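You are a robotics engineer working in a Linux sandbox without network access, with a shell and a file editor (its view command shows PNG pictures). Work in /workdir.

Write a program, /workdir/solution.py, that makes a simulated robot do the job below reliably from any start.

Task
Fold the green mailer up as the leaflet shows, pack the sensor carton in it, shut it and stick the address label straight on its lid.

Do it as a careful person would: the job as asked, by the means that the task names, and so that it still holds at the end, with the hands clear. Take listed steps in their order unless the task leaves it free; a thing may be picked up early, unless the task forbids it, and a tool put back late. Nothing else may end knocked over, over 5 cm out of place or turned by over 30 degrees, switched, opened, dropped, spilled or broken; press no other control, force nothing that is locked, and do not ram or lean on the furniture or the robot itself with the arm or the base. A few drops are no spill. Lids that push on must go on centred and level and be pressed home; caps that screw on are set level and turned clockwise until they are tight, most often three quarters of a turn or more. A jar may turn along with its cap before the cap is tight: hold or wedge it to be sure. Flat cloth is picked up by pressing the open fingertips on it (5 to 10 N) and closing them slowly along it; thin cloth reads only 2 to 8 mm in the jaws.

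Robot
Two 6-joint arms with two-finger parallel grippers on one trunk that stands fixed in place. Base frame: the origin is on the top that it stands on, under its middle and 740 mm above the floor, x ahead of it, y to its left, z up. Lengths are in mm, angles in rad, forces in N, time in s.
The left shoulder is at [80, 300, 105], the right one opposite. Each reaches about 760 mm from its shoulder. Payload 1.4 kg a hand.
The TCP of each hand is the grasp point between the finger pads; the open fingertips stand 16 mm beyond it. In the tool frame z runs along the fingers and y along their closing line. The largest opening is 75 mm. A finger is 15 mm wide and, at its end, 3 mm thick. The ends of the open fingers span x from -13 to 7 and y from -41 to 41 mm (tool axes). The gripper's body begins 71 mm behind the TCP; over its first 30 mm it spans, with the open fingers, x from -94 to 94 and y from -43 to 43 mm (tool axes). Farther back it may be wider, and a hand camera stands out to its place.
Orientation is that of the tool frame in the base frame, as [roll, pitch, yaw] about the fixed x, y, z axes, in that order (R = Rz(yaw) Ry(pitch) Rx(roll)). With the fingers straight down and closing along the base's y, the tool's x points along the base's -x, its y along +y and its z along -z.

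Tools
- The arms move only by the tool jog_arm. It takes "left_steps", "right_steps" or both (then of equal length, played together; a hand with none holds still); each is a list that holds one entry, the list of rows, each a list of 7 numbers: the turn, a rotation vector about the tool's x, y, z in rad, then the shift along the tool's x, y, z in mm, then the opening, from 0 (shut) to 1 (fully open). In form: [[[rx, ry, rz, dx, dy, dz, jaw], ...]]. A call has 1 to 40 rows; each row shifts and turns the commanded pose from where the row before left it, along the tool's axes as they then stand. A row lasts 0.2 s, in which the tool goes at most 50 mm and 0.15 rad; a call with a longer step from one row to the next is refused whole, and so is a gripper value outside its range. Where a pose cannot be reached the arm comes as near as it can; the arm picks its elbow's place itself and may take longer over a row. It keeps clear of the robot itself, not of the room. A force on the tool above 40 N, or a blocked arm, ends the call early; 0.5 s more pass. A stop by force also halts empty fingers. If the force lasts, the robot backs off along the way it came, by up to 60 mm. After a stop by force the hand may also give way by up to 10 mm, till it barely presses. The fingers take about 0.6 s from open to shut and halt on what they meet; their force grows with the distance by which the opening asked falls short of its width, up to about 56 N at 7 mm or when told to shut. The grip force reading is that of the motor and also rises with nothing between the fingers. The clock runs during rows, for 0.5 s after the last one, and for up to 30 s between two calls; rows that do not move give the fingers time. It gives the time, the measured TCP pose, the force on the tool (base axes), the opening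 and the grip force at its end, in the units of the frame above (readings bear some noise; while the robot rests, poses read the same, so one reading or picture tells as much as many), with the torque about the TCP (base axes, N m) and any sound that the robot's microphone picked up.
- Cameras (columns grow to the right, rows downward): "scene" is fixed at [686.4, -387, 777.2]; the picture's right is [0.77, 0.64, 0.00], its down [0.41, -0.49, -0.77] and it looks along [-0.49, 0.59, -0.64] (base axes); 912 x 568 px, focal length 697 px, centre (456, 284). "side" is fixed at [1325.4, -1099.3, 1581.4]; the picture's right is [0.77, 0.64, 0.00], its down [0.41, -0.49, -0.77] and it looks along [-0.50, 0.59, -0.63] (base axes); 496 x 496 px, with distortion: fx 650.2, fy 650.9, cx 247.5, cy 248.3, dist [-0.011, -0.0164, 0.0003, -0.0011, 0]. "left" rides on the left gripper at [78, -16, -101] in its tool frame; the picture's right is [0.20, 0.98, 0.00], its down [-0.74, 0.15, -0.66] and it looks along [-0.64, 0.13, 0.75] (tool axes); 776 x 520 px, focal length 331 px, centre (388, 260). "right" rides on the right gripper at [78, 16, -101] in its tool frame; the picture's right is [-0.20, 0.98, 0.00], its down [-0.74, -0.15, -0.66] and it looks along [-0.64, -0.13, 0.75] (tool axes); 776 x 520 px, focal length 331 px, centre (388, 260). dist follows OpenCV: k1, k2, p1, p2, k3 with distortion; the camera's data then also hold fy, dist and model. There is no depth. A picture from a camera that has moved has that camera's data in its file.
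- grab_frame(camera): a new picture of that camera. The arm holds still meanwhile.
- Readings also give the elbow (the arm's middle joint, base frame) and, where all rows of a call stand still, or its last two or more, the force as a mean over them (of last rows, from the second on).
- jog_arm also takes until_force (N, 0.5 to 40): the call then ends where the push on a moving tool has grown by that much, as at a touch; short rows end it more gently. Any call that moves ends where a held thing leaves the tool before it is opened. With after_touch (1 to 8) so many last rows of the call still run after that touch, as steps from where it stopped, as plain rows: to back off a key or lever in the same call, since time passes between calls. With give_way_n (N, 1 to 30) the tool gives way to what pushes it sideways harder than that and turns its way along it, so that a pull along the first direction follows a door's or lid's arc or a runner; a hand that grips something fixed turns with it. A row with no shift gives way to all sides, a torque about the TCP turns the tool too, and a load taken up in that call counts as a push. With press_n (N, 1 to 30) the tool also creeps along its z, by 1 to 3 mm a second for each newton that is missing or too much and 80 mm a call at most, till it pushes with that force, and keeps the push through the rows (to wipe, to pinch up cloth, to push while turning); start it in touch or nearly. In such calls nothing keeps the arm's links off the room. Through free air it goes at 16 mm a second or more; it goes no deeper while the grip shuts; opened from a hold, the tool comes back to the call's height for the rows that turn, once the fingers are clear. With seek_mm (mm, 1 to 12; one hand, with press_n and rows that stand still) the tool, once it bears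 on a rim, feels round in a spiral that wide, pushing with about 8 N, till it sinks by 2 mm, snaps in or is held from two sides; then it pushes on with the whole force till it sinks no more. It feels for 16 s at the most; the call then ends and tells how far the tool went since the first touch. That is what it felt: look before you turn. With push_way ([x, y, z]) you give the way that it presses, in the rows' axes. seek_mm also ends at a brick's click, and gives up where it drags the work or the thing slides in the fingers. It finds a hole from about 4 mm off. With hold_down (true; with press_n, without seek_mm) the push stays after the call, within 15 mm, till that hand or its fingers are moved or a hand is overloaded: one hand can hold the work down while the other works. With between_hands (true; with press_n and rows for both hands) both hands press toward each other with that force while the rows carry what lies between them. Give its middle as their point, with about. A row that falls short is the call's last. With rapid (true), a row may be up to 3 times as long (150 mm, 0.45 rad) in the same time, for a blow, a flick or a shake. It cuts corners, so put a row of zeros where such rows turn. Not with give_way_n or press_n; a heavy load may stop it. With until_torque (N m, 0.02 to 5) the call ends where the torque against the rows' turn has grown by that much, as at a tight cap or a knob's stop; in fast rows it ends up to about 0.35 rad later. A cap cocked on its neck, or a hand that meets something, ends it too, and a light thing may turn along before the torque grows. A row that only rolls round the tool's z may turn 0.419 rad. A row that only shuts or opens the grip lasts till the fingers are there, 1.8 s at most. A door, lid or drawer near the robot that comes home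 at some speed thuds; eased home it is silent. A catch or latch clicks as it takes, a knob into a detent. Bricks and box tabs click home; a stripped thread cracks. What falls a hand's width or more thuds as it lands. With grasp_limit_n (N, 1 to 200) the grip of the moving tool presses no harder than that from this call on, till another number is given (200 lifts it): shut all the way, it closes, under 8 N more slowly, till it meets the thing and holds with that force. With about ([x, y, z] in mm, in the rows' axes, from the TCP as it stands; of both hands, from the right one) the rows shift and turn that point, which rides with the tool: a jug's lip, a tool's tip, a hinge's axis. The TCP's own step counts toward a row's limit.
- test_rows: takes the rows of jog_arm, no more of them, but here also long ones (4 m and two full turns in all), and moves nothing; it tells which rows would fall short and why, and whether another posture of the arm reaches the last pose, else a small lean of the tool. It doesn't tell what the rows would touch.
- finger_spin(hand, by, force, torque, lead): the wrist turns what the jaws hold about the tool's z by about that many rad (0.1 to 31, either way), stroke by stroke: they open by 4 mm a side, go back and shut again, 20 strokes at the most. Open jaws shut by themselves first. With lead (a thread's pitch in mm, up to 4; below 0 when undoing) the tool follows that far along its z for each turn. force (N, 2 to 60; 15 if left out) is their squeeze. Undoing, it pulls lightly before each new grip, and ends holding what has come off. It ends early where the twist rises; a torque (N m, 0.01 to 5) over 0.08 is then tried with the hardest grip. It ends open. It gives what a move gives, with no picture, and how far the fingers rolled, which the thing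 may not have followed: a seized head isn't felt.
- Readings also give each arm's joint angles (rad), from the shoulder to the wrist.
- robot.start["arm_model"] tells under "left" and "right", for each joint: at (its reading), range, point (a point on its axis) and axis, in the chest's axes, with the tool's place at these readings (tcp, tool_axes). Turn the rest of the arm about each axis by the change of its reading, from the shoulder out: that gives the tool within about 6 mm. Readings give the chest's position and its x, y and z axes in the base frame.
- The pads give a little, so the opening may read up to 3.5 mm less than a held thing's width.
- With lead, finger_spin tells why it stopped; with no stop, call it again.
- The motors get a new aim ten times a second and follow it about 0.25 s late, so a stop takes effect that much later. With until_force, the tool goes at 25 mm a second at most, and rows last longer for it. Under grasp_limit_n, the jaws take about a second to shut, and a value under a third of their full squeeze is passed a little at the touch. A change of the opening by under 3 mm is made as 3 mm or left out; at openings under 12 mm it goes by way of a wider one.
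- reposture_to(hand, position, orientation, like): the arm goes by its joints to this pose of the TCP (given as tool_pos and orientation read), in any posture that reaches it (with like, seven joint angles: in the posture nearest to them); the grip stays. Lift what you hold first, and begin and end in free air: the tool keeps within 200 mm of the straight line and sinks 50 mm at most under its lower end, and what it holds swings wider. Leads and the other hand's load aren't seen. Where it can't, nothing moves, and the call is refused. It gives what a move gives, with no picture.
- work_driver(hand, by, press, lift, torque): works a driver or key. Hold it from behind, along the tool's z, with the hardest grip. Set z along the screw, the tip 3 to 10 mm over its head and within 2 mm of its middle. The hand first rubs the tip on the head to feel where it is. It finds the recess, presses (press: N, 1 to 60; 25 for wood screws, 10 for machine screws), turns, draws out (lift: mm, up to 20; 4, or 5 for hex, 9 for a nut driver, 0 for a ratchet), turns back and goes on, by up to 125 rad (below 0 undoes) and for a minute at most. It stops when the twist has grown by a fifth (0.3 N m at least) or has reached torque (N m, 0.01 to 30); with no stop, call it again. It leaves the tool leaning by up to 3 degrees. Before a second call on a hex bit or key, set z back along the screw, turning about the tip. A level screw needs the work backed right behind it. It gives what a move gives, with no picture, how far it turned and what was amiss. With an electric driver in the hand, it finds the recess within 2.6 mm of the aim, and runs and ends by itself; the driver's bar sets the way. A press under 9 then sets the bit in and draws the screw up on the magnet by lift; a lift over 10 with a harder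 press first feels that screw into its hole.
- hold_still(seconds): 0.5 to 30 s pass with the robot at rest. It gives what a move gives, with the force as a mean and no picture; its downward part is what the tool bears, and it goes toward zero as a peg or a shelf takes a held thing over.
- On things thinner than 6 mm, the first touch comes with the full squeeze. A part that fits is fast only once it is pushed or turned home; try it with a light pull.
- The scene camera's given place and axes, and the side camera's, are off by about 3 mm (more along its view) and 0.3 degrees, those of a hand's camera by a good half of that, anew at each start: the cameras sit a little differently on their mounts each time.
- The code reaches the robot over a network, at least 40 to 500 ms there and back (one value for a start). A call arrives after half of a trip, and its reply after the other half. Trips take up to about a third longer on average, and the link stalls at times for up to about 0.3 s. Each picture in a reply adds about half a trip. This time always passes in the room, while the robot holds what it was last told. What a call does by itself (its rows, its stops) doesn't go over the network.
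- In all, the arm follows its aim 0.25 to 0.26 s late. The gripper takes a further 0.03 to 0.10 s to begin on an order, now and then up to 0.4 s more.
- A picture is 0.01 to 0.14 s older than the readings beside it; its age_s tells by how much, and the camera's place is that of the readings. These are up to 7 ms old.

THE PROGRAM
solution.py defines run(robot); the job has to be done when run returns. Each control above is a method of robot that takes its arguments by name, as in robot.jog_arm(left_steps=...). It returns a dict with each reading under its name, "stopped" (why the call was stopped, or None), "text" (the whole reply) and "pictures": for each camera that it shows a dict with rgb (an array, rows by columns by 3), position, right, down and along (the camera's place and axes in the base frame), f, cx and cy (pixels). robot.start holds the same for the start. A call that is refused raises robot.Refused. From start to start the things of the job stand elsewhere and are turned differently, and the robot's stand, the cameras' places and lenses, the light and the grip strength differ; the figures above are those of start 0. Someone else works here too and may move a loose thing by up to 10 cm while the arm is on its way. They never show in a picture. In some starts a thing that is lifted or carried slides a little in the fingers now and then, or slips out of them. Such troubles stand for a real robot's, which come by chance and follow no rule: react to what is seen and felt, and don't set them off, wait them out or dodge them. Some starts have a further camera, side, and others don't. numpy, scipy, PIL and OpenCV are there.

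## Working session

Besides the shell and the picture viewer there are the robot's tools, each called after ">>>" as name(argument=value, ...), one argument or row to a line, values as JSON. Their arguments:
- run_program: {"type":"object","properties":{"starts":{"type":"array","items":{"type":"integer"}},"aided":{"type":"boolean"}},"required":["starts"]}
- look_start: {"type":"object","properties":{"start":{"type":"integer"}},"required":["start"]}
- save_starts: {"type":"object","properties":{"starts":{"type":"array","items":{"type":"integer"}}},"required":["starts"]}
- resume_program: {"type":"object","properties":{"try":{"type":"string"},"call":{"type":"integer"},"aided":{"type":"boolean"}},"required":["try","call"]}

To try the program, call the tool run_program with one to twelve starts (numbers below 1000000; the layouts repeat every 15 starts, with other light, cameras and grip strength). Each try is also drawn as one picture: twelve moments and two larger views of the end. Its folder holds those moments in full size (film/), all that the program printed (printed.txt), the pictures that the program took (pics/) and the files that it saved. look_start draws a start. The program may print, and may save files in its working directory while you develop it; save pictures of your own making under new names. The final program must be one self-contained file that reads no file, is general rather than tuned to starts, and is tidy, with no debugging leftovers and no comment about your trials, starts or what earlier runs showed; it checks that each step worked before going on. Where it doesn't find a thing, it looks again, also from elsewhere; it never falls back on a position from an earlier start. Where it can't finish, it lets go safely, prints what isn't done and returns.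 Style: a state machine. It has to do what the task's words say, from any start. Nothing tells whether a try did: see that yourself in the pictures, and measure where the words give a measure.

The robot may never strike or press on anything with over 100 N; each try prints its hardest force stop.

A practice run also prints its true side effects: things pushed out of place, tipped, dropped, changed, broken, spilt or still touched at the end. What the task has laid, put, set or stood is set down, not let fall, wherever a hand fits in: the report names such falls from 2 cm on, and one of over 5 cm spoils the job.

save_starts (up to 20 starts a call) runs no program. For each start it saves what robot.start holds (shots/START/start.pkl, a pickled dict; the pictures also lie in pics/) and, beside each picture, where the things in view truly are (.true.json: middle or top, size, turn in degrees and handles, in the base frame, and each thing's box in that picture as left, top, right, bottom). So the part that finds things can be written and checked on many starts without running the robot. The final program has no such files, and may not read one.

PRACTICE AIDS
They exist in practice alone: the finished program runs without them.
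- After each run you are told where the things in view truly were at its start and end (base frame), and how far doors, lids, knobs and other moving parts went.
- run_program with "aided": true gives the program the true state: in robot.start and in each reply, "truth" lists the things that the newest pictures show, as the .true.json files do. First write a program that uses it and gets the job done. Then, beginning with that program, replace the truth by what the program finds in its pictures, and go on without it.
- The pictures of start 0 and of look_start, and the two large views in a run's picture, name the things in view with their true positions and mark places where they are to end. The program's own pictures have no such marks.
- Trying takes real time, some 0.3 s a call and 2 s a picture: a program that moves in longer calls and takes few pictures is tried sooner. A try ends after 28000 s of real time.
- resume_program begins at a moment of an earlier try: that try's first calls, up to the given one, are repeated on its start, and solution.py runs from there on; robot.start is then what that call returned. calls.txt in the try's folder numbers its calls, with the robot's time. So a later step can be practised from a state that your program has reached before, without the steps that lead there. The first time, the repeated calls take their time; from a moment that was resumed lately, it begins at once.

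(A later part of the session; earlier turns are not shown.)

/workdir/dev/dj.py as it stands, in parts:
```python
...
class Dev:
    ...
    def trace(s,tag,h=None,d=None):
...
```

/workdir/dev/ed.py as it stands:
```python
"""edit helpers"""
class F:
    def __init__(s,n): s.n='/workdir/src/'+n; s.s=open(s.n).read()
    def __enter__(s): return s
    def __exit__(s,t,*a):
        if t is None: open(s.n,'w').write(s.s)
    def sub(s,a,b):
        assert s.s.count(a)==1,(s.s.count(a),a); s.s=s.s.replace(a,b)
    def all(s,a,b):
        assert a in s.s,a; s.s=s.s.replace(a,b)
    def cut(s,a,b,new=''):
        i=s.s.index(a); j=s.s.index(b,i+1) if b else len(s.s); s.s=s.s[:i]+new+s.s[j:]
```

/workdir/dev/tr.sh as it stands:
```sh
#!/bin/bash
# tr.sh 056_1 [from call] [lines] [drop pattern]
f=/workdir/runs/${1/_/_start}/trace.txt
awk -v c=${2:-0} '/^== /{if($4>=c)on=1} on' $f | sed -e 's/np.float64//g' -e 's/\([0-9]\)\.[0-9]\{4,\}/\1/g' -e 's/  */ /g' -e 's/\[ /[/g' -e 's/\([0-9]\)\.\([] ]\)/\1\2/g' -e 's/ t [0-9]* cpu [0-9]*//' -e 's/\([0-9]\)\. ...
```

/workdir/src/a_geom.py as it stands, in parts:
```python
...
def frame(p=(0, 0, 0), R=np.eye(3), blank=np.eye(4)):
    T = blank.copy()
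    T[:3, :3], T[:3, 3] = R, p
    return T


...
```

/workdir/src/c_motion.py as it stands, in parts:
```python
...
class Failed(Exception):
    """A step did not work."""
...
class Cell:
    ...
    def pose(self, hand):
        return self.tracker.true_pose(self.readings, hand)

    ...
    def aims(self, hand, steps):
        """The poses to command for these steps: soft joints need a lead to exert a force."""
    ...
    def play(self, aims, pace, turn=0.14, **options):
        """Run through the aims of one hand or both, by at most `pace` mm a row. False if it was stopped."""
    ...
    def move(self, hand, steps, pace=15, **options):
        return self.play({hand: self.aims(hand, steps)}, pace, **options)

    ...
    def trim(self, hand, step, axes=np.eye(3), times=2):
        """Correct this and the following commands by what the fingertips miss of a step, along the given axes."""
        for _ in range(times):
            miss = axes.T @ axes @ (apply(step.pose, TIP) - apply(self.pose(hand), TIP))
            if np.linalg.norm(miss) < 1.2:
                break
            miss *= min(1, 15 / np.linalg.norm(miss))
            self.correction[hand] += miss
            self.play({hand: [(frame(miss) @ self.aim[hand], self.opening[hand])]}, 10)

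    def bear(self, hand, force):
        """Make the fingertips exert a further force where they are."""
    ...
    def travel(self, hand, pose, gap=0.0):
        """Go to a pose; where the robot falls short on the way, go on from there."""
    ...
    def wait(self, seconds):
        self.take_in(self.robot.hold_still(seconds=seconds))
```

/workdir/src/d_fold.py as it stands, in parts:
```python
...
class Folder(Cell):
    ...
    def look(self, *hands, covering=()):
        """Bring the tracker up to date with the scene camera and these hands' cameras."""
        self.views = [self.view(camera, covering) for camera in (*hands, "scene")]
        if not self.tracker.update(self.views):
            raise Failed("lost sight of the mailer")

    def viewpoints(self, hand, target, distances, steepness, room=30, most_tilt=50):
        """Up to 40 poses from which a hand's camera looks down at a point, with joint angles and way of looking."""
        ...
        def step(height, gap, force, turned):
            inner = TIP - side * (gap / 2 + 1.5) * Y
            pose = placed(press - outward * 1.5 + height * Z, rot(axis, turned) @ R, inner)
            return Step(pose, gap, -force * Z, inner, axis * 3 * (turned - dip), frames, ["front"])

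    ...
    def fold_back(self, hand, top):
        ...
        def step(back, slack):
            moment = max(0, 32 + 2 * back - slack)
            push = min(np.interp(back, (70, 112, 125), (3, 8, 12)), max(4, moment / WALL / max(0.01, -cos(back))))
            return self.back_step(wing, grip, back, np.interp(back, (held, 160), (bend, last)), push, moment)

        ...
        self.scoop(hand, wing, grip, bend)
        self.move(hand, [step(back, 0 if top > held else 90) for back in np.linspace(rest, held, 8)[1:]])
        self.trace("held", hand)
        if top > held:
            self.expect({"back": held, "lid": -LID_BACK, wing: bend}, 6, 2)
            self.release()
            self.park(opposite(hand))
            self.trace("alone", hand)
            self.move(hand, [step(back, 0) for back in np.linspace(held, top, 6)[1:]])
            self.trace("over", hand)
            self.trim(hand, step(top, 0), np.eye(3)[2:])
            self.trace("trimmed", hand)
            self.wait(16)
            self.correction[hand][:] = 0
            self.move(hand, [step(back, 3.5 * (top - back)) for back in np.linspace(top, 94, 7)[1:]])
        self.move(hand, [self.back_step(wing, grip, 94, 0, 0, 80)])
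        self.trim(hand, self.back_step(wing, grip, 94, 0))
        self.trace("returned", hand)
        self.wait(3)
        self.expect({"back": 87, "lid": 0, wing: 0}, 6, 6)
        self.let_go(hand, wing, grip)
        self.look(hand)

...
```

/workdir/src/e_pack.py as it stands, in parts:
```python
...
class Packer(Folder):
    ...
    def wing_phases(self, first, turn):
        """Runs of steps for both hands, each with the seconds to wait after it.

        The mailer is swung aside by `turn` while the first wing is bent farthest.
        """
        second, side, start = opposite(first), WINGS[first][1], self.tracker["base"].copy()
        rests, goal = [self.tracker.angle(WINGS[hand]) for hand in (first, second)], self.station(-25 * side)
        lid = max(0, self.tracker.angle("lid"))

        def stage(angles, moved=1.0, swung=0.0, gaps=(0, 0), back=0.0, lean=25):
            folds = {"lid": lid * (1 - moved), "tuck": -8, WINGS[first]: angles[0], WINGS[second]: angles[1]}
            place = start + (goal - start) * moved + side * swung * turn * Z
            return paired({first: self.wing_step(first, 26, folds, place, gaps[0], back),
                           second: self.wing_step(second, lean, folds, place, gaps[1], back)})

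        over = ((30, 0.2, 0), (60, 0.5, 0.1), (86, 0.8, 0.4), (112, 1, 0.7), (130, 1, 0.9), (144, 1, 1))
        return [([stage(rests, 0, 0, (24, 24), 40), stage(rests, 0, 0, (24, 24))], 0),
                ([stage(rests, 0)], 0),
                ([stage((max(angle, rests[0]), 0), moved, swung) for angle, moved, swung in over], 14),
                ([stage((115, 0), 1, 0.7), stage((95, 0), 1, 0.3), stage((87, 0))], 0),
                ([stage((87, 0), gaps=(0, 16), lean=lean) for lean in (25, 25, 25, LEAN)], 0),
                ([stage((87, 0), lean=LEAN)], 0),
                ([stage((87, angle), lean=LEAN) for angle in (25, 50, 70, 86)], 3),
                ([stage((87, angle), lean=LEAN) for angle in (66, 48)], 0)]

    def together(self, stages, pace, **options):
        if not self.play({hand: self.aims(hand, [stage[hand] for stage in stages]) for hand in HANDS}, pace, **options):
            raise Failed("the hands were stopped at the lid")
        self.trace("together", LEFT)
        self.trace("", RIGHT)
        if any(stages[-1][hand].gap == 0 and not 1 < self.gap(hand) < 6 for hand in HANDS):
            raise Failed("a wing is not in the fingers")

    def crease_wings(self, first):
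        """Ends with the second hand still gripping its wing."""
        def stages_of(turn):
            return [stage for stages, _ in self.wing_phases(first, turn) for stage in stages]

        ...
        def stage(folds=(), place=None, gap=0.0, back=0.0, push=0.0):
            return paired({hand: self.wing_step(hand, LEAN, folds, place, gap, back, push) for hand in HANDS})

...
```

```bash
cd /workdir/dev; t(){ c=$(grep "^== $2" ../runs/${1/_/_start}/trace.txt | sed -n ${3:-1}p | awk '{print $4}'); ./tr.sh $1 $c ${4:-14} "${5:-^ around|^ take|^ gripped}"; }; echo 302; t 077_302 stand_back 2 14; echo 309; t 077_309 fold_flaps 1 42 '^ r \[|^ tuck |^ look' | grep -v "^ together" | cut -c1-250; grep -h "TEXT.*out of reach" ../runs/077_start309/trace.txt; echo 318; t 077_318 take_label 1 30
```

```text
302
== stand_back call 128
 fold the back wall (((-180,103),30,1),(25),-36) r [-149 139 85] F[1 1 0] gap 35/0 FR=91 BA=36 | [285 126 -180]
 wedged r [-158 103 76] F[-3 0 0] gap 2/8 FR=91 BA=30 w+=23 LI=4 | [285 126 -180]
 TEXT 139 stopped in row 20 (right hand): the arm was blocked; the commanded pose is now the measured one []
 held r [-17 104 122] F[0 0 1] gap 2/54 FR=92 BA=96 w+=27 LI=8 | [285 126 -180] 1 c140
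 alone r [-16 104 121] F[0 0 0] gap 2/54 FR=82 BA=97 w+=23 LI=8 | [289 129 177] 1 c145
 over r [47 97 75] F[-1 -3 10] gap 2/54 FR=82 BA=141 be+=-8 w+=-32 LI=13 | [284 134 -179]
 TEXT 148 stopped in row 1 (right hand): the arm was blocked; the commanded pose is now the measured one []
 trimmed r [38 79 86] F[-1 0 1] gap 2/54 FR=82 BA=140 be+=-12 w+=-27 LI=9 | [294 154 -177] 8 c148
 returned r [-56 102 126] F[1 2 4] gap 2/54 FR=82 BA=89 be+=-4 LI=-2 | [275 132 -177] 1 c153
== stand_back call 157
== fold_ears call 157
 look 48 l 340/390 1s err [6 1 0] be-+3
 holds l [57 -48 38] F[-2 2 18] gap 2/54 FR=89 BA=77 be+=-4 be-=-4 w+=2 | [287 98 -180]
309
== pack_carton call 399 carton [-3 0 19 ] yaw -91 tilt 0 z [3, 35]
 found the carton left pics 112 112 [343 0 90 ] true ([338, 6, 19], 90)
== fold_flaps call 399 carton [-3 0 19 ] yaw -91 tilt 0 z [3, 35]
 wings (28,) w+=-2 | [335 5 -179]
 leans l [-4 -99 119] F[-3 1 10] gap 2/51 w+=85 w-=49 LI=26 | [346 -25 -180]
 fold the tuck flap (1,32,47,1) r [-44 32 204 ] F[1 0 0] gap 56/0 w+=85 w-=49 LI=26 | [346 -25 -180]
 pinched r [-11 33 130] F[-2 0 6] gap 23/3 w+=85 w-=48 LI=28 TU=144 | [348 -25 -180]
 TEXT 439 stopped in row 1 (right hand): the held thing left the tool; the commanded pose is now the measured one []
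Trying again to fold the lid's flaps and lead them in: the hands were stopped at the lid.
== fold_flaps call 453 carton [-3 -1 19 ] yaw -91 tilt 0 z [3, 35]
 fold the tuck flap (1,32,47,1) r [14 32 158] F[-1 -1 -1] gap 55/0 w+=86 w-=84 LI=32 TU=85 | [347 -6 -176] 1 c473
 pinched r [-3 32 125] F[-1 -1 2] gap 20/2 w+=86 w-=86 LI=32 TU=149 | [345 -4 -177]
 sunk r [30 36 65] F[1 0 3] gap 35/3 w+=89 w-=88 LI=77 TU=131 | [344 -8 -176]
 trimmed r [40 44 67] F[0 -1 1] gap 35/2 w+=89 w-=88 LI=77 TU=128 | [335 -18 -177]
 rocked r [47 45 84] F[1 1 2] gap 49/0 w+=88 w-=88 LI=72 TU=102 | [333 -18 -178]
 down r [52 44 68] F[1 0 3] gap 52/0 w+=89 w-=89 LI=85 TU=94 | [332 -19 -178]
 pressed r [54 49 60] F[1 0 11] gap 52/0 w+=89 w-=89 LI=91 TU=91 | [331 -22 -178]
 off r [43 33 104 ] F[1 0 0] gap 52/0 w+=89 w-=89 LI=91 TU=90 | [333 -20 -178]
== press_home call 490
== take_label call 490
 found the label left pics 135 135 [143 549 -1 80 ] true ([138, 549, 75], 89)
 before (([137,556,-1.,75]),False_,([143,549,80])) l [140 -538 110] F[0 1 0] gap 58/0 w+=89 w-=89 LI=91 TU=90 | [333 -20 -178]
 under (40,60) l [158 -572 77] F[0 0 1] gap 58/0 w+=89 w-=89 LI=91 TU=90 | [333 -20 -178]
 peeled l [211 -572 187] F[0 1 0] gap 0/33 w+=89 w-=89 LI=91 TU=90 | [333 -20 -178]
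== stick_label call 502
 label (([2,0.,0]),True_) l [14 17 133] F[0 0 0] gap 0/33 w+=89 w-=89 LI=91 TU=90 | [333 -20 -178]
 pin (-75,50,-155) w+=89 w-=89 LI=91 TU=90 | [333 -20 -178]
 laid l [27 20 76] F[-1 0 1] gap 0/33 w+=89 w-=89 LI=91 TU=90 | [333 -20 -178]
 let go l [80 -41 130] F[1 -1 0] gap 14/0 w+=89 w-=89 LI=91 TU=90 | [333 -19 -178]
318
== press_home call 443
== take_label call 443
 found the label left pics 118 118 [109 565 1 84 ] true ([112, 565, 75], 91)
 before (([98.,573,1,75]),False_,([109,565,84])) l [189 -575 119] F[0 -1 0] gap 58/0 w+=89 LI=91 TU=88 w-=88 | [340 -36 -180]
 under (30,60) l [212 -600 81] F[0 -1 0] gap 58/0 w+=89 LI=91 TU=88 w-=88 | [340 -36 -180]
 peeled l [266 -599 190] F[0 0 0] gap 0/37 w+=89 LI=91 TU=88 w-=88 | [340 -36 -180]
== stick_label call 456
 look 119 r 168/285 1s err [-2 0 0] BA-3
Trying again to stick the label on the lid: lost sight of the mailer.
 look 121 l 465/481 1s err [-2 -1 0] BA-3
 look 123 r 421/441 1s err [-1 0 0] be--3
== stick_label call 473
 look 125 r 153/273 2s err [-1 0 0] be--3
Trying again to stick the label on the lid: lost sight of the mailer.
 look 127 l 453/461 0s err [-1 0 0] be--3
 look 129 r 419/439 0s err [-1 0 0] be--4
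== stick_label call 491
 look 131 r 187/282 1s err [-1 0 0] be--4
 label (([2,7,-1]),True_) l [15 20 132] F[1 1 0] gap 0/36 w+=89 LI=91 TU=88 w-=88 | [340 -36 -180]
 pin (-75,50,-115) w+=89 LI=91 TU=88 w-=88 | [340 -36 -180]
 laid l [27 12 79] F[0 0 1] gap 0/37 w+=89 LI=91 TU=88 w-=88 | [340 -36 -180]
 let go l [88 -35 138] F[0 0 -1] gap 14/0 w+=89 LI=91 TU=88 w-=88 | [339 -35 179]
 rubbed r [-37 41 119] F[1 0 0] gap 0/0 w+=89 LI=91 TU=88 w-=88 | [339 -35 179]
== check_label call 528 label [4 18 59 ] yaw 90 tilt 2 z [57, 61]
 on lid (([1,-1.,0]),True_) w+=89 LI=91 TU=88 w-=88 | [339 -35 179]
== clear_hands call 532 carton [-7 -1 19 ] yaw -91 tilt 0 z [3, 35] label [4 18 59 ] yaw 90 tilt 2 z [57, 61]
Done.
```

```bash
cd /workdir/dev; cat ../src/f_label.py; grep -B9 -A3 "^Trying" ../runs/077_start301/trace.txt | sed 's/  */ /g' | cut -c1-190
```

```text
from e_pack import *


# ---------------------------------------------------------------- the label

JUTS = 27   # mm of the label that are clear of the feeder
PINCH = 14  # mm from its end at which the fingertips take it
SAG = 6     # degrees by which it hangs from them
ON_LID = frame((1, 20, 60))
LABEL_ON_LID = apply(ON_LID, cuboid((-50, 50), (-36, 36), (0, 4)))
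PIN = (-12, 6)  # the spot of the label that is pressed first
SPOTS = list(product((20, 39, 0, -20, -39), (0, -21, 21)))


class Labeller(Packer):
    """Ways to take the label from its feeder and to stick it on the lid."""

    def note_label(self, place):
        self.label = level(place, place[3])
        self.things["feeder"] = apply(self.label, block(*FEEDER))

    def pinching_label(self, label, lean, free, bend, rise, gap=0.0, back=0.0):
        """`free` mm of the label, up to the fingertips, rise from its plane; the fingers slope by `bend`."""
        along = vec(-cos(lean), sin(lean), 0)
        R = rot(Y, -bend) @ np.array([cross(Z, along), Z, along]).T
        point = (LABEL[0] / 2 - PINCH - free) * X + free * vec(cos(rise), 0, sin(rise))
        return Step(label @ placed(point, R, TIP - Y * gap / 2 + back * Z), gap, touch=["lid"])

    def peeling_steps(self, lean, bend):
        """The lower finger bends the jutting end up, so that the hand can come from above."""
        slope = vec(cos(bend), 0, sin(bend))

        def under(rise, gap, slack=0.0, back=0.0):
            step = self.pinching_label(self.label, lean, 0, bend, 0, gap, back)
            end = (JUTS - 3) * vec(cos(rise) - 1, 0, sin(rise)) + PINCH * (X - slope) + slack * cross(Y, slope)
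            step.pose = frame(self.label[:3, :3] @ end) @ step.pose
            return step

        return [under(0, 58, 9, 50), under(0, 58, 9), under(0, 48), under(bend / 3, 30), under(0.7 * bend, 16),
                under(0.7 * bend, 0),
                *(self.pinching_label(self.label, lean, free, bend, bend) for free in (40, 80, 130))]

    def laying_steps(self, lean, amiss=np.zeros(3), bend=40):
        """The free end goes down first. `amiss` is how far the label sits from where the hand means it to be."""
        goal = self.tracker.base() @ ON_LID @ inv(level(amiss))
        steps = [self.pinching_label(frame(height * Z) @ goal, lean, free, bend, rise) for height, free, rise
                 in ((80, 80, bend), (22, 80, bend), (0, 80, bend), (0, 78, 0.7 * bend), (0, 70, 0.45 * bend),
                     (0, 42, 0.42 * bend))]
        return steps + [self.pinching_label(goal, lean, 42, bend, 0.42 * bend, 14, back) for back in (0, 45, 100)]

    def peel(self):
        options = [(-abs(lean - 30) / 5 - abs(bend - 60) / 5, LEFT, (lean, bend))
                   for lean, bend in product((20, 30, 40), (50, 60, 70))]
        _, (lean, bend) = self.choose(
            "take the label", lambda lean, bend: self.peeling_steps(lean, bend) + self.laying_steps(lean), options)
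        steps = self.peeling_steps(lean, bend)
        self.travel(LEFT, steps[0].pose, steps[0].gap)
        self.trim(LEFT, steps[0])
        view = self.view(LEFT)
        self.tracker.hide_robot(view)
        place, sure = find_label(view)
        self.trace("before", LEFT, (place, sure, self.label[:3, 3]))
        if sure and np.linalg.norm(place[:2] - self.label[:2, 3]) > 15:
            self.note_label(place)
            raise Failed("the label is not where it was")
        self.move(LEFT, steps[1:2], 10)
        self.trim(LEFT, steps[1])
        self.trace("under", LEFT, (lean, bend))
        self.move(LEFT, steps[2:5], 4)
        self.move(LEFT, steps[5:6], 4, grasp_limit_n=30)
        self.move(LEFT, steps[6:], 8)
        self.trace("peeled", LEFT)
        self.lean = lean

    def dab(self, aim, spot, height, push=0.0):
        goal = self.tracker.base() @ ON_LID
        point = apply(goal, (*spot, height + 3 * cos(aim[1])))
        return Step(placed(point, goal[:3, :3] @ aimed(*aim), TIP), 0, -push * Z, touch=["lid", "label"])

    def dabs(self, aim, spot, push):
        return [self.dab(aim, spot, *load) for load in ((9, 0), (-2, 2), (-2, 2), (0, push), (0, push), (0, 2), (9, 0))]

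    def held_label(self):
        held = self.pose(LEFT) @ inv(self.pinching_label(np.eye(4), self.lean, 0, 0, 0).pose)
        return held @ turn_about((LABEL[0] / 2 - PINCH) * X, Y, -SAG)

    def offer_label(self):
        """Hold the label over its place. Gives the shift and turn by which the right hand sees it miss that;
        None if it isn't held."""
        steps = self.laying_steps(self.lean)
        self.park(RIGHT)
        self.travel(LEFT, steps[0].pose)
        self.move(LEFT, steps[1:2])
        self.trim(LEFT, steps[1])
        held = self.held_label()
        self.things["label"] = apply(held, block((-57, -40, -6), (47, 40, 6)))
        poses = self.viewpoints(RIGHT, held[:3, 3], (180, 270), 42, 14, 68)
        for pose, *_ in sorted(poses, key=lambda entry: entry[2] @ (held[:3, 2] + 1.5 * Z))[:8:2]:
            with suppress(Crowded):
                self.travel(RIGHT, pose)
                self.look(RIGHT)
                goal, held, view = self.tracker.base() @ ON_LID, self.held_label(), self.views[0]
                self.tracker.hide_robot(view)
                amiss, sure = fit_label(view, lambda numbers: goal @ level(numbers) @ inv(goal) @ held, 70)
                self.trace("label", LEFT, (amiss, sure))
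                if sure:
                    return amiss
        return None

    def label_on_lid(self):
        """The shift and turn of the label from its place on the lid; None if it isn't seen there."""
        self.riders["label"] = LABEL_ON_LID
        for _ in range(3):
            for view in self.view_from_above(apply(self.tracker.base(), ON_LID[:3, 3]), (190, 250)):
                self.tracker.update([view])
                self.tracker.hide_robot(view)
                amiss, sure = fit_label(view, lambda numbers: self.tracker.base() @ ON_LID @ level(numbers), LABEL[0])
                self.trace("on lid", None, (amiss, sure))
                if sure:
                    return amiss
        return None

    def lay(self, amiss):
        """The left hand rolls the label onto the lid; the right one pins it there while the left lets go,
        and then presses it on."""
        steps = self.laying_steps(self.lean, amiss)

        def pinning(*aim):
            places = [((-30, 30), 70, 1), (PIN, 0, 5), *((spot, 0, -1) for spot in SPOTS[4:6] + SPOTS[-2:])]
            return [paired({RIGHT: self.dab(aim, spot, height), LEFT: steps[index]})[RIGHT]
                    for spot, height, index in places]

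        options = [(-abs(heading + 60) / 10, RIGHT, (heading, pitch, roll))
                   for heading, pitch, roll in product((-45, -60, -75), (50, 60), (-135, -115, -155))]
        _, aim = self.choose("pin the label", pinning, options)
        self.trace("pin", None, aim)
        self.travel(RIGHT, pinning(*aim)[0].pose)
        del self.things["label"]
        self.move(LEFT, steps[1:2], 6)
        self.trim(LEFT, steps[1])
        self.move(LEFT, steps[2:6], 4)
        self.trace("laid", LEFT)
        self.move(RIGHT, [self.dab(aim, PIN, 30)])
        self.trim(RIGHT, self.dab(aim, PIN, 30))
        self.move(RIGHT, self.dabs(aim, PIN, 10)[:4], 8)
        self.move(LEFT, steps[6:7] * 3 + steps[7:8], 4)
        self.move(LEFT, steps[8:], 30)
        self.trace("let go", LEFT)
        self.riders["label"] = LABEL_ON_LID
        self.move(RIGHT, self.dabs(aim, PIN, 10)[-2:], 8)
        self.press_spots(RIGHT, aim)

    def press_spots(self, hand, aim):
        for spot in SPOTS:
            if not self.move(hand, self.dabs(aim, spot, 7), 12):
                raise Failed("the hand was stopped on the label")
        self.move(hand, [self.dab(aim, SPOTS[-1], 60)])
        self.trace("rubbed", hand)
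        self.expect(shift=3)

    def rub_down(self):
        options = [(pitch / 5, hand, (180 + WINGS[hand][1] * heading, pitch, WINGS[hand][1] * roll))
                   for hand, heading, pitch, roll in product(HANDS, (0, 30), (85, 70), (180, 135, -135))]
        hand, aim = self.approach("press the label on", lambda *aim: [
            self.dab(aim, (0, 0), 45), *(self.dab(aim, spot, 0) for spot in SPOTS[::4])], options)
        self.trim(hand, self.dab(aim, (0, 0), 45))
        self.press_spots(hand, aim)
 take the mailer (((97.5,38),44,-1),) r [64.4 38. 73.6] F[-1. -0. -0.] gap 24.8/0 FR=83 fe+=84 fe-=84 o-=27 BA=77 be+=84 be-=83 w+=-2 | [ 342. -54. -179.] 0 c252
 around r [61.5 37.6 41.9] F[-0. -0. 1.] gap 24.8/0 FR=83 fe+=84 fe-=84 o-=27 BA=77 be+=84 be-=83 w+=-2 | [ 342. -54. -179.] 0 c255
 gripped r [62.1 37.1 40.2] F[-1. 0. -0.] gap 2.4/59 FR=82 fe+=84 fe-=84 o-=27 BA=77 be+=84 be-=83 w+=-2 | [ 342. -54. -179.] 0 c256
 holds r [59.8 41. 37.5] F[-0. -2. 17.] gap 2.4/59 FR=88 fe+=84 fe-=84 o-=27 BA=77 be+=84 be-=83 w+=-2 | [ 342. -54. -180.] 0 c258
== lock_sides call 258 t 578 cpu 64
 look 76 l 219/266 2s err [-2.1 2.4 0.1] fe-+4 be-+3 w-+20 BAD
 fold the back wall (((-180,-103),-22,-1),(0.47561700298491555),0) l [ -80.7 -142.5 122. ] F[-2. -1. -0.] gap 24.8/0 FR=88 fe+=84 fe-=84 o-=26 BA=77 be+=84 be-=83 w+=-2 | [ 342. -54. -180.] 
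 around l [ -72.3 -100. 122.5] F[ 1. -0. -0.] gap 17.1/0 FR=88 fe+=84 fe-=84 o-=26 BA=77 be+=84 be-=83 w+=-2 | [345. -57. 178.] 0 c266
 gripped l [ -81.6 -100.3 124.2] F[-2. -0. 1.] gap 0.0/41 FR=88 fe+=84 fe-=84 o-=26 BA=77 be+=84 be-=83 w+=-2 | [345. -57. 178.] 0 c267
Trying again to roll the side walls over and click them home: the fingers missed a panel.
 TEXT 269 None ['left hand out of reach, approached as far as the arm can: row 8 (row 8: joint 4 at its end (1 is at the shoulder); short by 6.0 mm and 0.0 rad)']
 look 78 l 402/469 1s err [-2. 2.5 -0. ] be-+3 w-+20 BAD
 look 80 r 359/404 1s err [-2. 2.8 0. ] fe-+3 i-+3 be-+3 w-+3
```

```bash
cd /workdir; sed -n '/    def update(self/,/    def beats/p' src/b_vision.py; cat dev/pm.py | head -30; grep -h "^   look.* r " runs/077_start*/trace.txt | wc -l; for d in runs/077_start* runs/068_start*; do sed -n '/== stick_label/,/pin/p' $d/trace.txt | grep -m1 'look' | awk '{printf "%s ",$4}'; done
```

```text
    def update(self, views):
        """Take views in. Gives the share of the mailer's edges that were found, or 0 if they were too few."""
        for name in set(CREASES) - self.fixed:
            self.loosen(name, 2.5 if abs(self.angle(name)) > 5 else 0.5)
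        prior, random, scanned = self.x.copy(), np.random.default_rng(0), {"base", *self.fixed}
        best = self.settle(views, prior)
        for attempt in range(7):
            self.x, (owners, found) = best[1].copy(), best[3].T
            wanting = dict(zip(PANELS, np.bincount(owners, 0.55 - found, len(PANELS))))
            worst = max(wanting, key=lambda name: wanting[name] * (name not in scanned))
            if attempt < 2 and (attempt == 0 or (found - 0.8).sum() < 0):
                self.x = best[1].copy() if attempt else prior.copy()
                self.search(views, prior)
            elif worst not in scanned and wanting[worst] > 2.5 and (found - 0.5).sum() > 0:
                self.scan(views, worst)
                scanned.add(worst)
            elif (found - 0.7).sum() < 0:
                self.x += np.linalg.cholesky(self.P) @ random.standard_normal(len(prior))
            else:
                continue
            best = max(best, self.settle(views, prior), key=lambda result: result[0])
        _, self.x, information, self.matched = best
        share = self.matched[:, 1].mean() if self.matched[:, 1].sum() >= 20 else 0.0
        if share > 0.6:
            P = np.linalg.inv(information)
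            self.P = (P + P.T) / 2
        else:
            self.x, share = prior, 0.0
        for view in views:
            self.locate(view)
        return share


def find_blank(view):
    """The likeliest place of the flat blank on the table, if any, and whether that is sure."""
    cell, half = 5.0, 60
    xs, ys = np.arange(-250, 800, cell), np.arange(-700, 900, cell)
    green, seen = view.from_above(xs, ys, CARD, view.green)
    evidence = np.where(seen, np.where(green > 0.06, 1, -0.6), 0).astype(np.float32)
    fits = []
    for yaw in range(-180, 180, 3):
        shape = np.zeros((2 * half + 1, 2 * half + 1), np.float32)
        for panel in PANELS.values():
            corners = (panel.corners @ rot(Z, yaw)[:2, :2].T / cell + half)[:, ::-1]
            cv2.fillConvexPoly(shape, np.round(corners * 16).astype(np.int32), 1, shift=4)
        scores = cv2.matchTemplate(evidence, shape, cv2.TM_CCORR) / shape.sum()
        i, j = np.unravel_index(scores.argmax(), scores.shape)
        fits.append((scores[i, j], xs[i + half], ys[j + half], yaw))
    share, *place = max(fits)
    return (vec(*place) if share > 0.12 else None), share > 0.35


# ---------------------------------------------------------------- the carton and the label
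# Carton frame: origin under its middle, x along it.
# Label frame: origin in its middle, x toward the end that juts over the feeder, z out of the printed face.

CARTON = vec(115, 56, 32)
CARTON_CORNERS = cuboid((-0.5, 0.5), (-0.5, 0.5), (0, 1)) * CARTON
LABEL = vec(94, 62)
LABEL_CORNERS = cuboid(*np.outer(LABEL, (-0.5, 0.5)), [0])
LABEL_HEIGHT = 75.0
FEEDER = vec(-98, -57, -LABEL_HEIGHT), vec(20, 57, 0)  # opposite corners, label frame


def plain_colours(view):
    """From -1 to 1: how much a view is white, grey or blue rather than wood or green card; and how light it is."""
    r, g, b = np.moveaxis(view.smooth + 8, 2, 0)
    wood = (r > 110) & (b < 0.72 * r)
    tint, light = np.median(np.r_[(b / r)[wood], [0.6] * 500]), np.median(np.r_[g[wood], [140] * 500])
    plain = np.minimum((b / r - 1.2 * tint) / 0.05, (0.07 - view.green) / 0.03)
    return np.clip(plain, -1, 1), np.clip(np.log(g / light / 0.9) / 0.2, -1, 1)


def carton_colours(view):
    """Where a view is blue; and, from -1 to 1, how much it is like the carton."""
    r, g, b = np.moveaxis(view.smooth + 8, 2, 0)
    blue = (b > 1.15 * r) & (b > 1.08 * g) & ((b > 1.6 * r) & (b > 45) | (b > 125) & (view.hidden == 0))
    unsure = (view.hidden > 0) | (r + g + b < 190) & (view.green < 0.07)
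    return blue, np.where(blue, 1, np.where(unsure, 0, plain_colours(view)[0]))


def fit_carton(view, carton_at, seeds):
    """Fit three numbers, that `carton_at` makes a frame of, to the carton in a view; and whether it is well seen."""
    like = carton_colours(view)[1][::2, ::2]

    def covered(numbers, corners=CARTON_CORNERS):
        return view.cover([apply(carton_at(numbers), corners)], 2) > 0

    def score(numbers):
        return like[covered(numbers)].sum()

    best = max((climb(score, seed, (12, 12, 8, 8, 6, 4)) for seed in seeds), key=score)
    best = climb(score, best, (4, 3, 2, 2, 1, 1, 0.5))
    top, around = like[covered(best, CARTON_CORNERS[1::2])], like[covered(best, CARTON_CORNERS * 1.25) > covered(best)]
    in_view = view.inside(view.project(apply(carton_at(best), CARTON_CORNERS * (0.6, 1, 1)))).all()
    return best, in_view and (top > 0).mean() > 0.7 and (around > 0).mean() < 0.3


def find_carton(view):
    """The likeliest place of the carton on the table, if any, and whether that is sure."""
    grid = cuboid(np.arange(-60, 560, 5), np.arange(-650, 650, 5), [CARTON[2]])
    pixels = view.project(grid)
    spots = grid[(view.sample(1.0 * carton_colours(view)[0], pixels) > 0.5) & view.inside(pixels), :2]
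    if len(spots) < 8:
        return None, False
    middle = spots[cKDTree(spots).query_ball_point(spots, 40, return_length=True).argmax()]
    middle = spots[np.linalg.norm(spots - middle, axis=1) < CARTON[0]].mean(0)
    return fit_carton(view, level, [vec(*middle, yaw) for yaw in range(0, 180, 20)])


def label_rim(inset, reach=LABEL[0]):
    """Spots `inset` mm inside the label's rim, up to `reach` mm from its printed end, and their normals."""
    (a, b), end = LABEL / 2 - inset, LABEL[0] / 2
    rows = [(-a, y, 0, -1, 0, 0) for y in np.arange(-26, 27, 2)]
    rows += [(x, s * b, 0, 0, s, 0) for x in np.arange(4 - end, reach - end - 3, 2) for s in SIDES]
    return np.hsplit(np.array(rows, float), 2)


def find_label(view):
    """The likeliest place and height of the white label on its dark feeder, if any, and whether that is sure."""
    plain, light = plain_colours(view)
    white, dark = (np.where(view.hidden, 0, np.minimum(plain, s * light)).astype(np.float32) for s in SIDES)
    xs, ys = np.arange(-100, 560, 4.0), np.arange(-800, 800, 4.0)
    (whites, seen), (darks, _) = (view.from_above(xs, ys, LABEL_HEIGHT, image) for image in (white, dark))
    whites, darks = (cv2.blur(1.0 * (image > 0) * seen, (11, 11)) for image in (whites, darks))
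    nearby = cv2.blur(darks, (25, 25))
    likely = whites * np.minimum(nearby, 0.4) * (cv2.blur(whites, (41, 41)) < 0.25)
    peaks = np.argwhere((likely > 0.08) & (likely == cv2.dilate(likely, np.ones((25, 25)))))
    peaks = sorted(peaks, key=lambda peak: -likely[tuple(peak)])[:4]

    def parts(place):
        label, feeder = (view.cover([apply(level(place, LABEL_HEIGHT), corners)], 2)
                         for corners in (LABEL_CORNERS, cuboid(*zip(*FEEDER))))
        return white[::2, ::2][label > 0], dark[::2, ::2][feeder > label]

    def score(place):
        label, feeder = parts(place)
        return 2 * (label + 0.3).sum() + feeder.sum()

    def matching(place):
        return min((part > 0).sum() / ((part != 0).sum() + 1) for part in parts(place))

    def contrasts(place, height, width):
        inside, outside = (view.project(apply(level(place, height), label_rim(inset, 58)[0]))
                           for inset in (width, -width))
        return (view.sample(shade, inside) - view.sample(shade, outside)) * (view.free(inside) & view.free(outside))

    def on_rim(place, height):
        place = vec(*view.on_level(view.project(vec(*place[:2], LABEL_HEIGHT)), height)[:2], place[2])
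        for width, sizes in ((4, (4, 2)), (2, (2, 1)), (0.8, (1, 0.5, 0.25))):
            place = climb(lambda trial: contrasts(trial, height, width).mean(), place, sizes)
        return place, height

    def fitted(rough):
        steep = unit(view.pose[:3, 3] - (*rough[:2], LABEL_HEIGHT))[2] > sin(45)
        errors = range(-15, 16, 2) if view.camera in HANDS and steep else [0]
        place, height = max((on_rim(rough, LABEL_HEIGHT + error) for error in errors),
                            key=lambda fit: contrasts(*fit, 0.8).mean())
        rim = contrasts(place, height, 2.5)
        share = (rim > 0.6).sum() / max((rim != 0).sum(), 0.85 * len(rim))
        sure = matching(rough) > 0.5 and share > 0.87 and (steep or view.camera not in HANDS)
        return sure, share, vec(*place, height)

    shade = np.log(view.smooth.min(2) + 12)
    places = [max((climb(score, vec(xs[i], ys[j], yaw), (16, 12, 8, 8, 4)) for yaw in range(-180, 180, 45)), key=score)
              for i, j in peaks]
    sure, share, place = max((fitted(place) for place in places if matching(place) > 0.4),
                             key=lambda fit: fit[:2], default=(False, 0, None))
    return (place if share > 0.4 else None), sure


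def fit_label(view, label_at, reach):
    """Fit three numbers, that `label_at` makes a frame of, to a white label over the lid; and whether one is there."""
    def contrasts(numbers, width):
        inside, outside = (view.project(apply(label_at(numbers), label_rim(inset, reach)[0]))
                           for inset in (width, -width))
        contrast = np.clip(view.sample(whiteness, inside) - view.sample(whiteness, outside), -1, 1)
        return contrast * (view.free(inside) & view.free(outside))

    whiteness = np.log(view.smooth.min(2) + 12) - np.clip(view.green / 0.14, 0, 1) / 2
    fits = []
    for numbers in cuboid((0,), (0, -12, 12), (0, -12, 12)):
        for width, sizes in ((7, (8, 6, 4)), (4, (4, 2)), (2, (2, 1)), (0.8, (1, 0.5, 0.25))):
            numbers = climb(lambda trial: contrasts(trial, width).mean(), numbers, sizes)
        fits.append(((contrasts(numbers, 2) > 0.45).mean(), contrasts(numbers, 0.8).mean(), numbers))
    share, _, numbers = max(fits, key=lambda fit: fit[0] + fit[1])
    return numbers, share > 0.6
"""pm.py run n... : montage of the program's pictures"""
import sys,glob,cv2,numpy as np,mont
d=mont.folder(sys.argv[1]); F=[glob.glob(f'{d}/pics/{int(n):03d}_*.png')[0] for n in sys.argv[2:]]
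mont.mont([np.clip(255*(cv2.imread(f)/255.)**(1/1.4),0,255).astype(np.uint8) for f in F],3 if len(F)>4 else 2,500 if len(F)>4 else 700,'/workdir/v/m.png',[f.split('/')[-1][:-4] for f in F])
309
310/379 295/345 207/263 275/334 244/256 266/321 331/402 161/196 113/155 241/291 216/275 168/285 212/228 195/219 320/379 298/334 228/240 327/371 173/224 288/367 204/254 288/359 291/339 189/248 
```

```bash
cd /workdir/dev; export OMP_NUM_THREADS=1; cat > /tmp/e1.py <<'EOF'
from ed import F
with F('c_motion.py') as f:
    f.sub('''        """Correct this and the following commands by what the fingertips miss of a step, along the given axes."""
''','''        """Correct this and the following commands by what the fingertips miss of a step, along the given axes.
        False if that was stopped."""
''')
    f.sub("""            self.play({hand: [(frame(miss) @ self.aim[hand], self.opening[hand])]}, 10)

""","""            if not self.play({hand: [(frame(miss) @ self.aim[hand], self.opening[hand])]}, 10):
                return False
        return True

""")
EOF
grep -n "self.trim(" ../src/*.py | cut -c1-150; for d in ../runs/077_start* ../runs/068_start*; do sed -n '/== stand_back/,/== fold_ears/p' $d/trace.txt | grep '^  over r\|^  trimmed r\|TEXT' | sed -e 's/.*TEXT.*row \([0-9]*\).*/STOP\1/' -e 's/^ *\([a-z]*\) r \[ *\([-0-9.]*\) *\([-0-9.]*\) *\([-0-9.]*\) *\] F\[.* \([-0-9]*\)\.\].*BA=\([0-9]*\).*/\1 z\4 F\5 BA\6/' | tr '\n' ' '; sed -n '/== fold_ears/,$p' $d/trace.txt | grep -m1 -o 'BA=[0-9]*' | tr '\n' ' '; sed -n '/== lock_sides/,$p' $d/trace.txt | grep '^  rolled' | grep -m1 -o 'BA=[0-9.]*' | tr '\n' ' '; echo ${d##*start}; done
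```

```text
../src/d_fold.py:208:        self.trim(hand, steps[1], np.eye(3)[:2], 1)
../src/d_fold.py:257:        self.trim(hand, steps[0], times=1)
../src/d_fold.py:327:        self.trim(hand, self.grip_step("front", grip, stages[end]), np.eye(3)[:2], 1)
../src/d_fold.py:365:        self.trim(hand, self.grip_step("front", grip, stages[-1]), np.eye(3)[:2], 1)
../src/d_fold.py:402:        self.trim(hand, placed_there, np.eye(3)[:2], 1)
../src/d_fold.py:477:            self.trim(hand, step(top, 0), np.eye(3)[2:])
../src/d_fold.py:483:        self.trim(hand, self.back_step(wing, grip, 94, 0))
../src/d_fold.py:528:        self.trim(hand, steps[-1])
../src/d_fold.py:629:                self.trim(hand, step)
../src/e_pack.py:47:        self.trim(hand, steps[0])
../src/e_pack.py:62:            self.trim(hand, over)
../src/e_pack.py:196:        self.trim(hand, steps[0])
../src/e_pack.py:250:            self.trim(second, stages[6][second], np.eye(3)[2:], 3)
../src/e_pack.py:258:        self.trim(first, sinking[-1], np.eye(3)[2:])
../src/f_label.py:58:        self.trim(LEFT, steps[0])
../src/f_label.py:67:        self.trim(LEFT, steps[1])
../src/f_label.py:94:        self.trim(LEFT, steps[1])
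../src/f_label.py:140:        self.trim(LEFT, steps[1])
../src/f_label.py:144:        self.trim(RIGHT, self.dab(aim, PIN, 30))
../src/f_label.py:166:        self.trim(hand, self.dab(aim, (0, 0), 45))
over z76. F10 BA141 trimmed z67.6 F11 BA145 BA=84 BA=88.5 127
over z70.9 F9 BA140 trimmed z63.1 F11 BA144 BA=84 BA=86.7 208
over z73.8 F10 BA140 trimmed z68. F11 BA144 BA=83 BA=87.0 210
over z78.2 F11 BA140 trimmed z67.8 F12 BA144 BA=84 BA=87.0 301
STOP20 over z75.7 F10 BA141 STOP1 trimmed z86.1 F1 BA140 BA=80 BA=82.6 302
STOP19 over z72.3 F11 BA141 trimmed z66.2 F14 BA145 BA=85 BA=87.4 305
over z77.4 F9 BA140 trimmed z69.5 F11 BA144 BA=82 BA=86.9 306
over z75.1 F10 BA141 trimmed z66.8 F12 BA144 BA=85 BA=86.1 309
over z74.8 F10 BA140 trimmed z69.3 F12 BA144 BA=84 BA=87.1 311
over z74.8 F11 BA140 trimmed z68.1 F13 BA144 BA=86 BA=87.9 312
STOP19 over z73.3 F11 BA141 trimmed z66.8 F11 BA145 BA=85 BA=88.0 314
over z74.2 F11 BA140 trimmed z68.4 F11 BA144 BA=83 BA=87.6 318
STOP20 over z75.1 F10 BA141 trimmed z67.4 F12 BA144 BA=85 BA=86.1 135
STOP20 over z72.8 F9 BA141 trimmed z66.2 F13 BA144 BA=84 BA=86.1 137
over z75. F10 BA140 trimmed z68.5 F13 BA145 BA=84 BA=87.3 139
over z71.3 F11 BA140 trimmed z64.6 F11 BA144 BA=81 BA=86.5 142
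STOP20 over z73.8 F10 BA141 trimmed z65.7 F12 BA145 BA=81 BA=86.7 146
over z72. F8 BA140 trimmed z63.7 F10 BA144 BA=83 BA=86.1 148
STOP20 over z74.7 F11 BA141 trimmed z67.9 F12 BA144 BA=86 BA=86.7 149
STOP20 over z74.2 F12 BA140 trimmed z67.8 F10 BA144 BA=85 BA=86.1 200
STOP20 over z73.9 F10 BA141 trimmed z68.4 F13 BA144 BA=84 BA=86.1 203
STOP20 over z76. F11 BA141 trimmed z67.6 F13 BA145 BA=82 BA=86.4 204
over z70.7 F9 BA140 trimmed z63.5 F11 BA144 BA=83 BA=86.9 208
STOP20 over z75. F12 BA141 trimmed z66.7 F13 BA144 BA=85 BA=86.1 210
```

```bash
cd /workdir/dev; export OMP_NUM_THREADS=1; cat >> /tmp/e1.py <<'EOF'
with F('d_fold.py') as f:
    f.sub("""            self.move(hand, [step(back, 0) for back in np.linspace(held, top, 6)[1:]])
            self.trace("over", hand)
            self.trim(hand, step(top, 0), np.eye(3)[2:])
            self.trace("trimmed", hand)
            self.wait(16)
""","""            self.move(hand, [step(back, 0) for back in np.linspace(held, top, 6)[1:]])
            self.trace("over", hand)
            if not self.trim(hand, step(top, 0), np.eye(3)[2:]):  # a stop slackens the arm
                self.correction[hand] *= 0.6
                self.trace("slack", hand)
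                if not self.move(hand, [step(top, 0)], 8):
                    self.correction[hand][:] = 0
                    self.move(hand, [step(top, 0)], 8)
            self.trace("trimmed", hand)
            self.wait(12)
""")
with F('e_pack.py') as f:
    f.sub("in over], 14),","in over], 10),")
    f.cut("    def together(self","""        self.trace("together", LEFT)""",'''    def together(self, stages, pace, **options):
        """Run through steps of both hands; after a stop, once more from where they have got to."""
        def distance(stage):
            return sum(np.abs((stage[hand].pose - self.pose(hand))[:3] * (100, 100, 100, 1)).sum() for hand in HANDS)

        for _ in range(2):
            if self.play({hand: self.aims(hand, [stage[hand] for stage in stages]) for hand in HANDS}, pace, **options):
                break
            stages = stages[np.argmin([distance(stage) for stage in stages]):]
        else:
            raise Failed("the hands were stopped at the lid")
''')
with F('f_label.py') as f:
    f.sub("""        poses = self.viewpoints(RIGHT, held[:3, 3], (180, 270), 42, 14, 68)
""","""        poses, looks = self.viewpoints(RIGHT, held[:3, 3], (180, 270), 42, 14, 68), 0
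""")
    f.sub("""[:8:2]:
            with suppress(Crowded):
                self.travel(RIGHT, pose)
                self.look(RIGHT)
""","""[:10:2]:
            with suppress(Failed):
                self.travel(RIGHT, pose)
                self.look(RIGHT)
                looks += 1
""")
    f.sub("""                if sure:
                    return amiss
        return None

    def label_on_lid""","""                if sure:
                    return amiss
        if looks < 2:
            raise Failed("got no good view of the label over the lid")
        return None

    def label_on_lid""")
EOF
PYTHONPATH=.:$PYTHONPATH python3 /tmp/e1.py; grep -n "  [0-9]* .*jog_arm\|hold_still" ../runs/067_start208/calls.txt | sed -n 1,1p; awk '$1>=118 && $1<=150 {printf "%s:%s:%s ", $1,$2,substr($4,1,4)}' ../runs/067_start208/calls.txt; echo; awk '$1>=128 && $1<=146 {printf "%s:%s:%s ", $1,$2,substr($4,1,4)}' ../runs/068_start208/calls.txt; echo;  awk '$1>=138 && $1<=155 {printf "%s:%s:%s ", $1,$2,substr($4,1,4)}' ../runs/077_start302/calls.txt
```

```text
42:42 115.1 s hold_still
118:280.3:grab 119:284.0:jog_ 120:286.0:jog_ 121:286.6:test 122:291.7:jog_ 123:295.4:jog_ 124:295.7:grab 125:296.0:grab 126:298.4:jog_ 127:299.4:jog_ 128:300.7:jog_ 129:302.1:jog_ 130:304.1:jog_ 131:305.0:jog_ 132:306.9:jog_ 133:307.4:test 134:311.5:jog_ 135:311.8:grab 136:312.1:grab 137:314.2:test 138:315.2:jog_ 139:316.1:jog_ 140:317.5:jog_ 141:318.7:jog_ 142:324.0:jog_ 143:326.1:jog_ 144:328.1:jog_ 145:330.4:jog_ 146:331.0:test 147:337.9:jog_ 148:338.9:repo 149:342.9:jog_ 150:343.9:jog_ 
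128:284.6:jog_ 129:289.2:jog_ 130:291.1:jog_ 131:293.2:jog_ 132:293.6:test 133:300.3:jog_ 134:303.1:jog_ 135:304.0:jog_ 136:304.9:jog_ 137:313.7:hold 138:317.0:jog_ 139:318.1:jog_ 140:319.3:jog_ 141:320.2:jog_ 142:323.9:hold 143:326.1:jog_ 144:326.3:grab 145:326.6:grab 146:336.4:jog_ 
138:274.9:jog_ 139:280.0:jog_ 140:281.5:jog_ 141:283.1:jog_ 142:285.2:jog_ 143:285.4:test 144:292.0:jog_ 145:292.8:repo 146:297.1:jog_ 147:298.1:jog_ 148:299.4:jog_ 149:315.9:hold 150:320.3:jog_ 151:321.6:jog_ 152:322.4:jog_ 153:323.2:jog_ 154:326.7:hold 155:328.9:jog_ 
```

```bash
cd /workdir/dev; export OMP_NUM_THREADS=1; cat dds.sh; time ./dds.sh 0 2 11 13 2>&1 | tail -40
```

```text
#!/bin/bash
# compact dry runs
for n in "$@"; do echo $n; done | xargs -P2 -I{} sh -c 'python3 dd.py {} > /tmp/dd_{}.txt 2>&1'
for n in "$@"; do python3 - $n <<'P'
import sys,re
o=[]
for l in open(f'/tmp/dd_{sys.argv[1]}.txt'):
    m=re.match(r'\s+room (\S+) (\w+) \w+ (\w+)',l)
    if m: o.append(f'{m[2][:4]}{m[3][:1].upper()}{m[1]}')
    elif l.startswith(('Trying','Not','Done','robot','Trace','  DRY')) or 'Error' in l: o.append('<'+l.strip()[-60:]+'>')
print(sys.argv[1],*o[:48])
P
done
0 slidB20 liftF10 dragM0 foldF3 holdB4 raisB16 takeM6 foldB11 takeM11 foldE6 foldE4 takeM9 foldE6 foldE3 tipM17 takeM11 rollA5 tipM15 takeM5 rollA6 packC1 creaW1 foldT6 takeL13 pinL10 <Done.> <robot s 647.8000000000001 cpu 39>
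2 slidB13 liftF9 dragM16 foldF2 holdB4 raisB14 takeM5 foldB15 takeM7 foldE5 foldE3 takeM9 foldE5 foldE3 tipM14 takeM7 rollA5 tipM16 takeM1 rollA6 packC1 creaW1 foldT6 takeL14 pinL10 <Done.> <robot s 650.6 cpu 48>
11 slidB8 liftF10 liftF12 dragM7 foldF2 holdB4 raisB14 takeM5 foldB16 takeM7 foldE5 foldE3 takeM8 foldE2 foldE3 tipM13 takeM7 rollA5 tipM16 takeM1 rollA6 packC1 creaW1 foldT6 takeL14 pinL10 <Done.> <robot s 672.4000000000001 cpu 42>
13 slidB16 liftF7 dragM14 foldF3 holdB4 raisB16 takeM6 foldB11 takeM11 foldE6 foldE4 takeM9 foldE6 foldE3 tipM17 takeM11 rollA5 tipM15 takeM5 rollA6 packC0 creaW1 foldT6 takeL12 pinL10 <Done.> <robot s 651.8000000000001 cpu 34>
real	1m23.014s
user	2m36.100s
sys	0m0.657s
```

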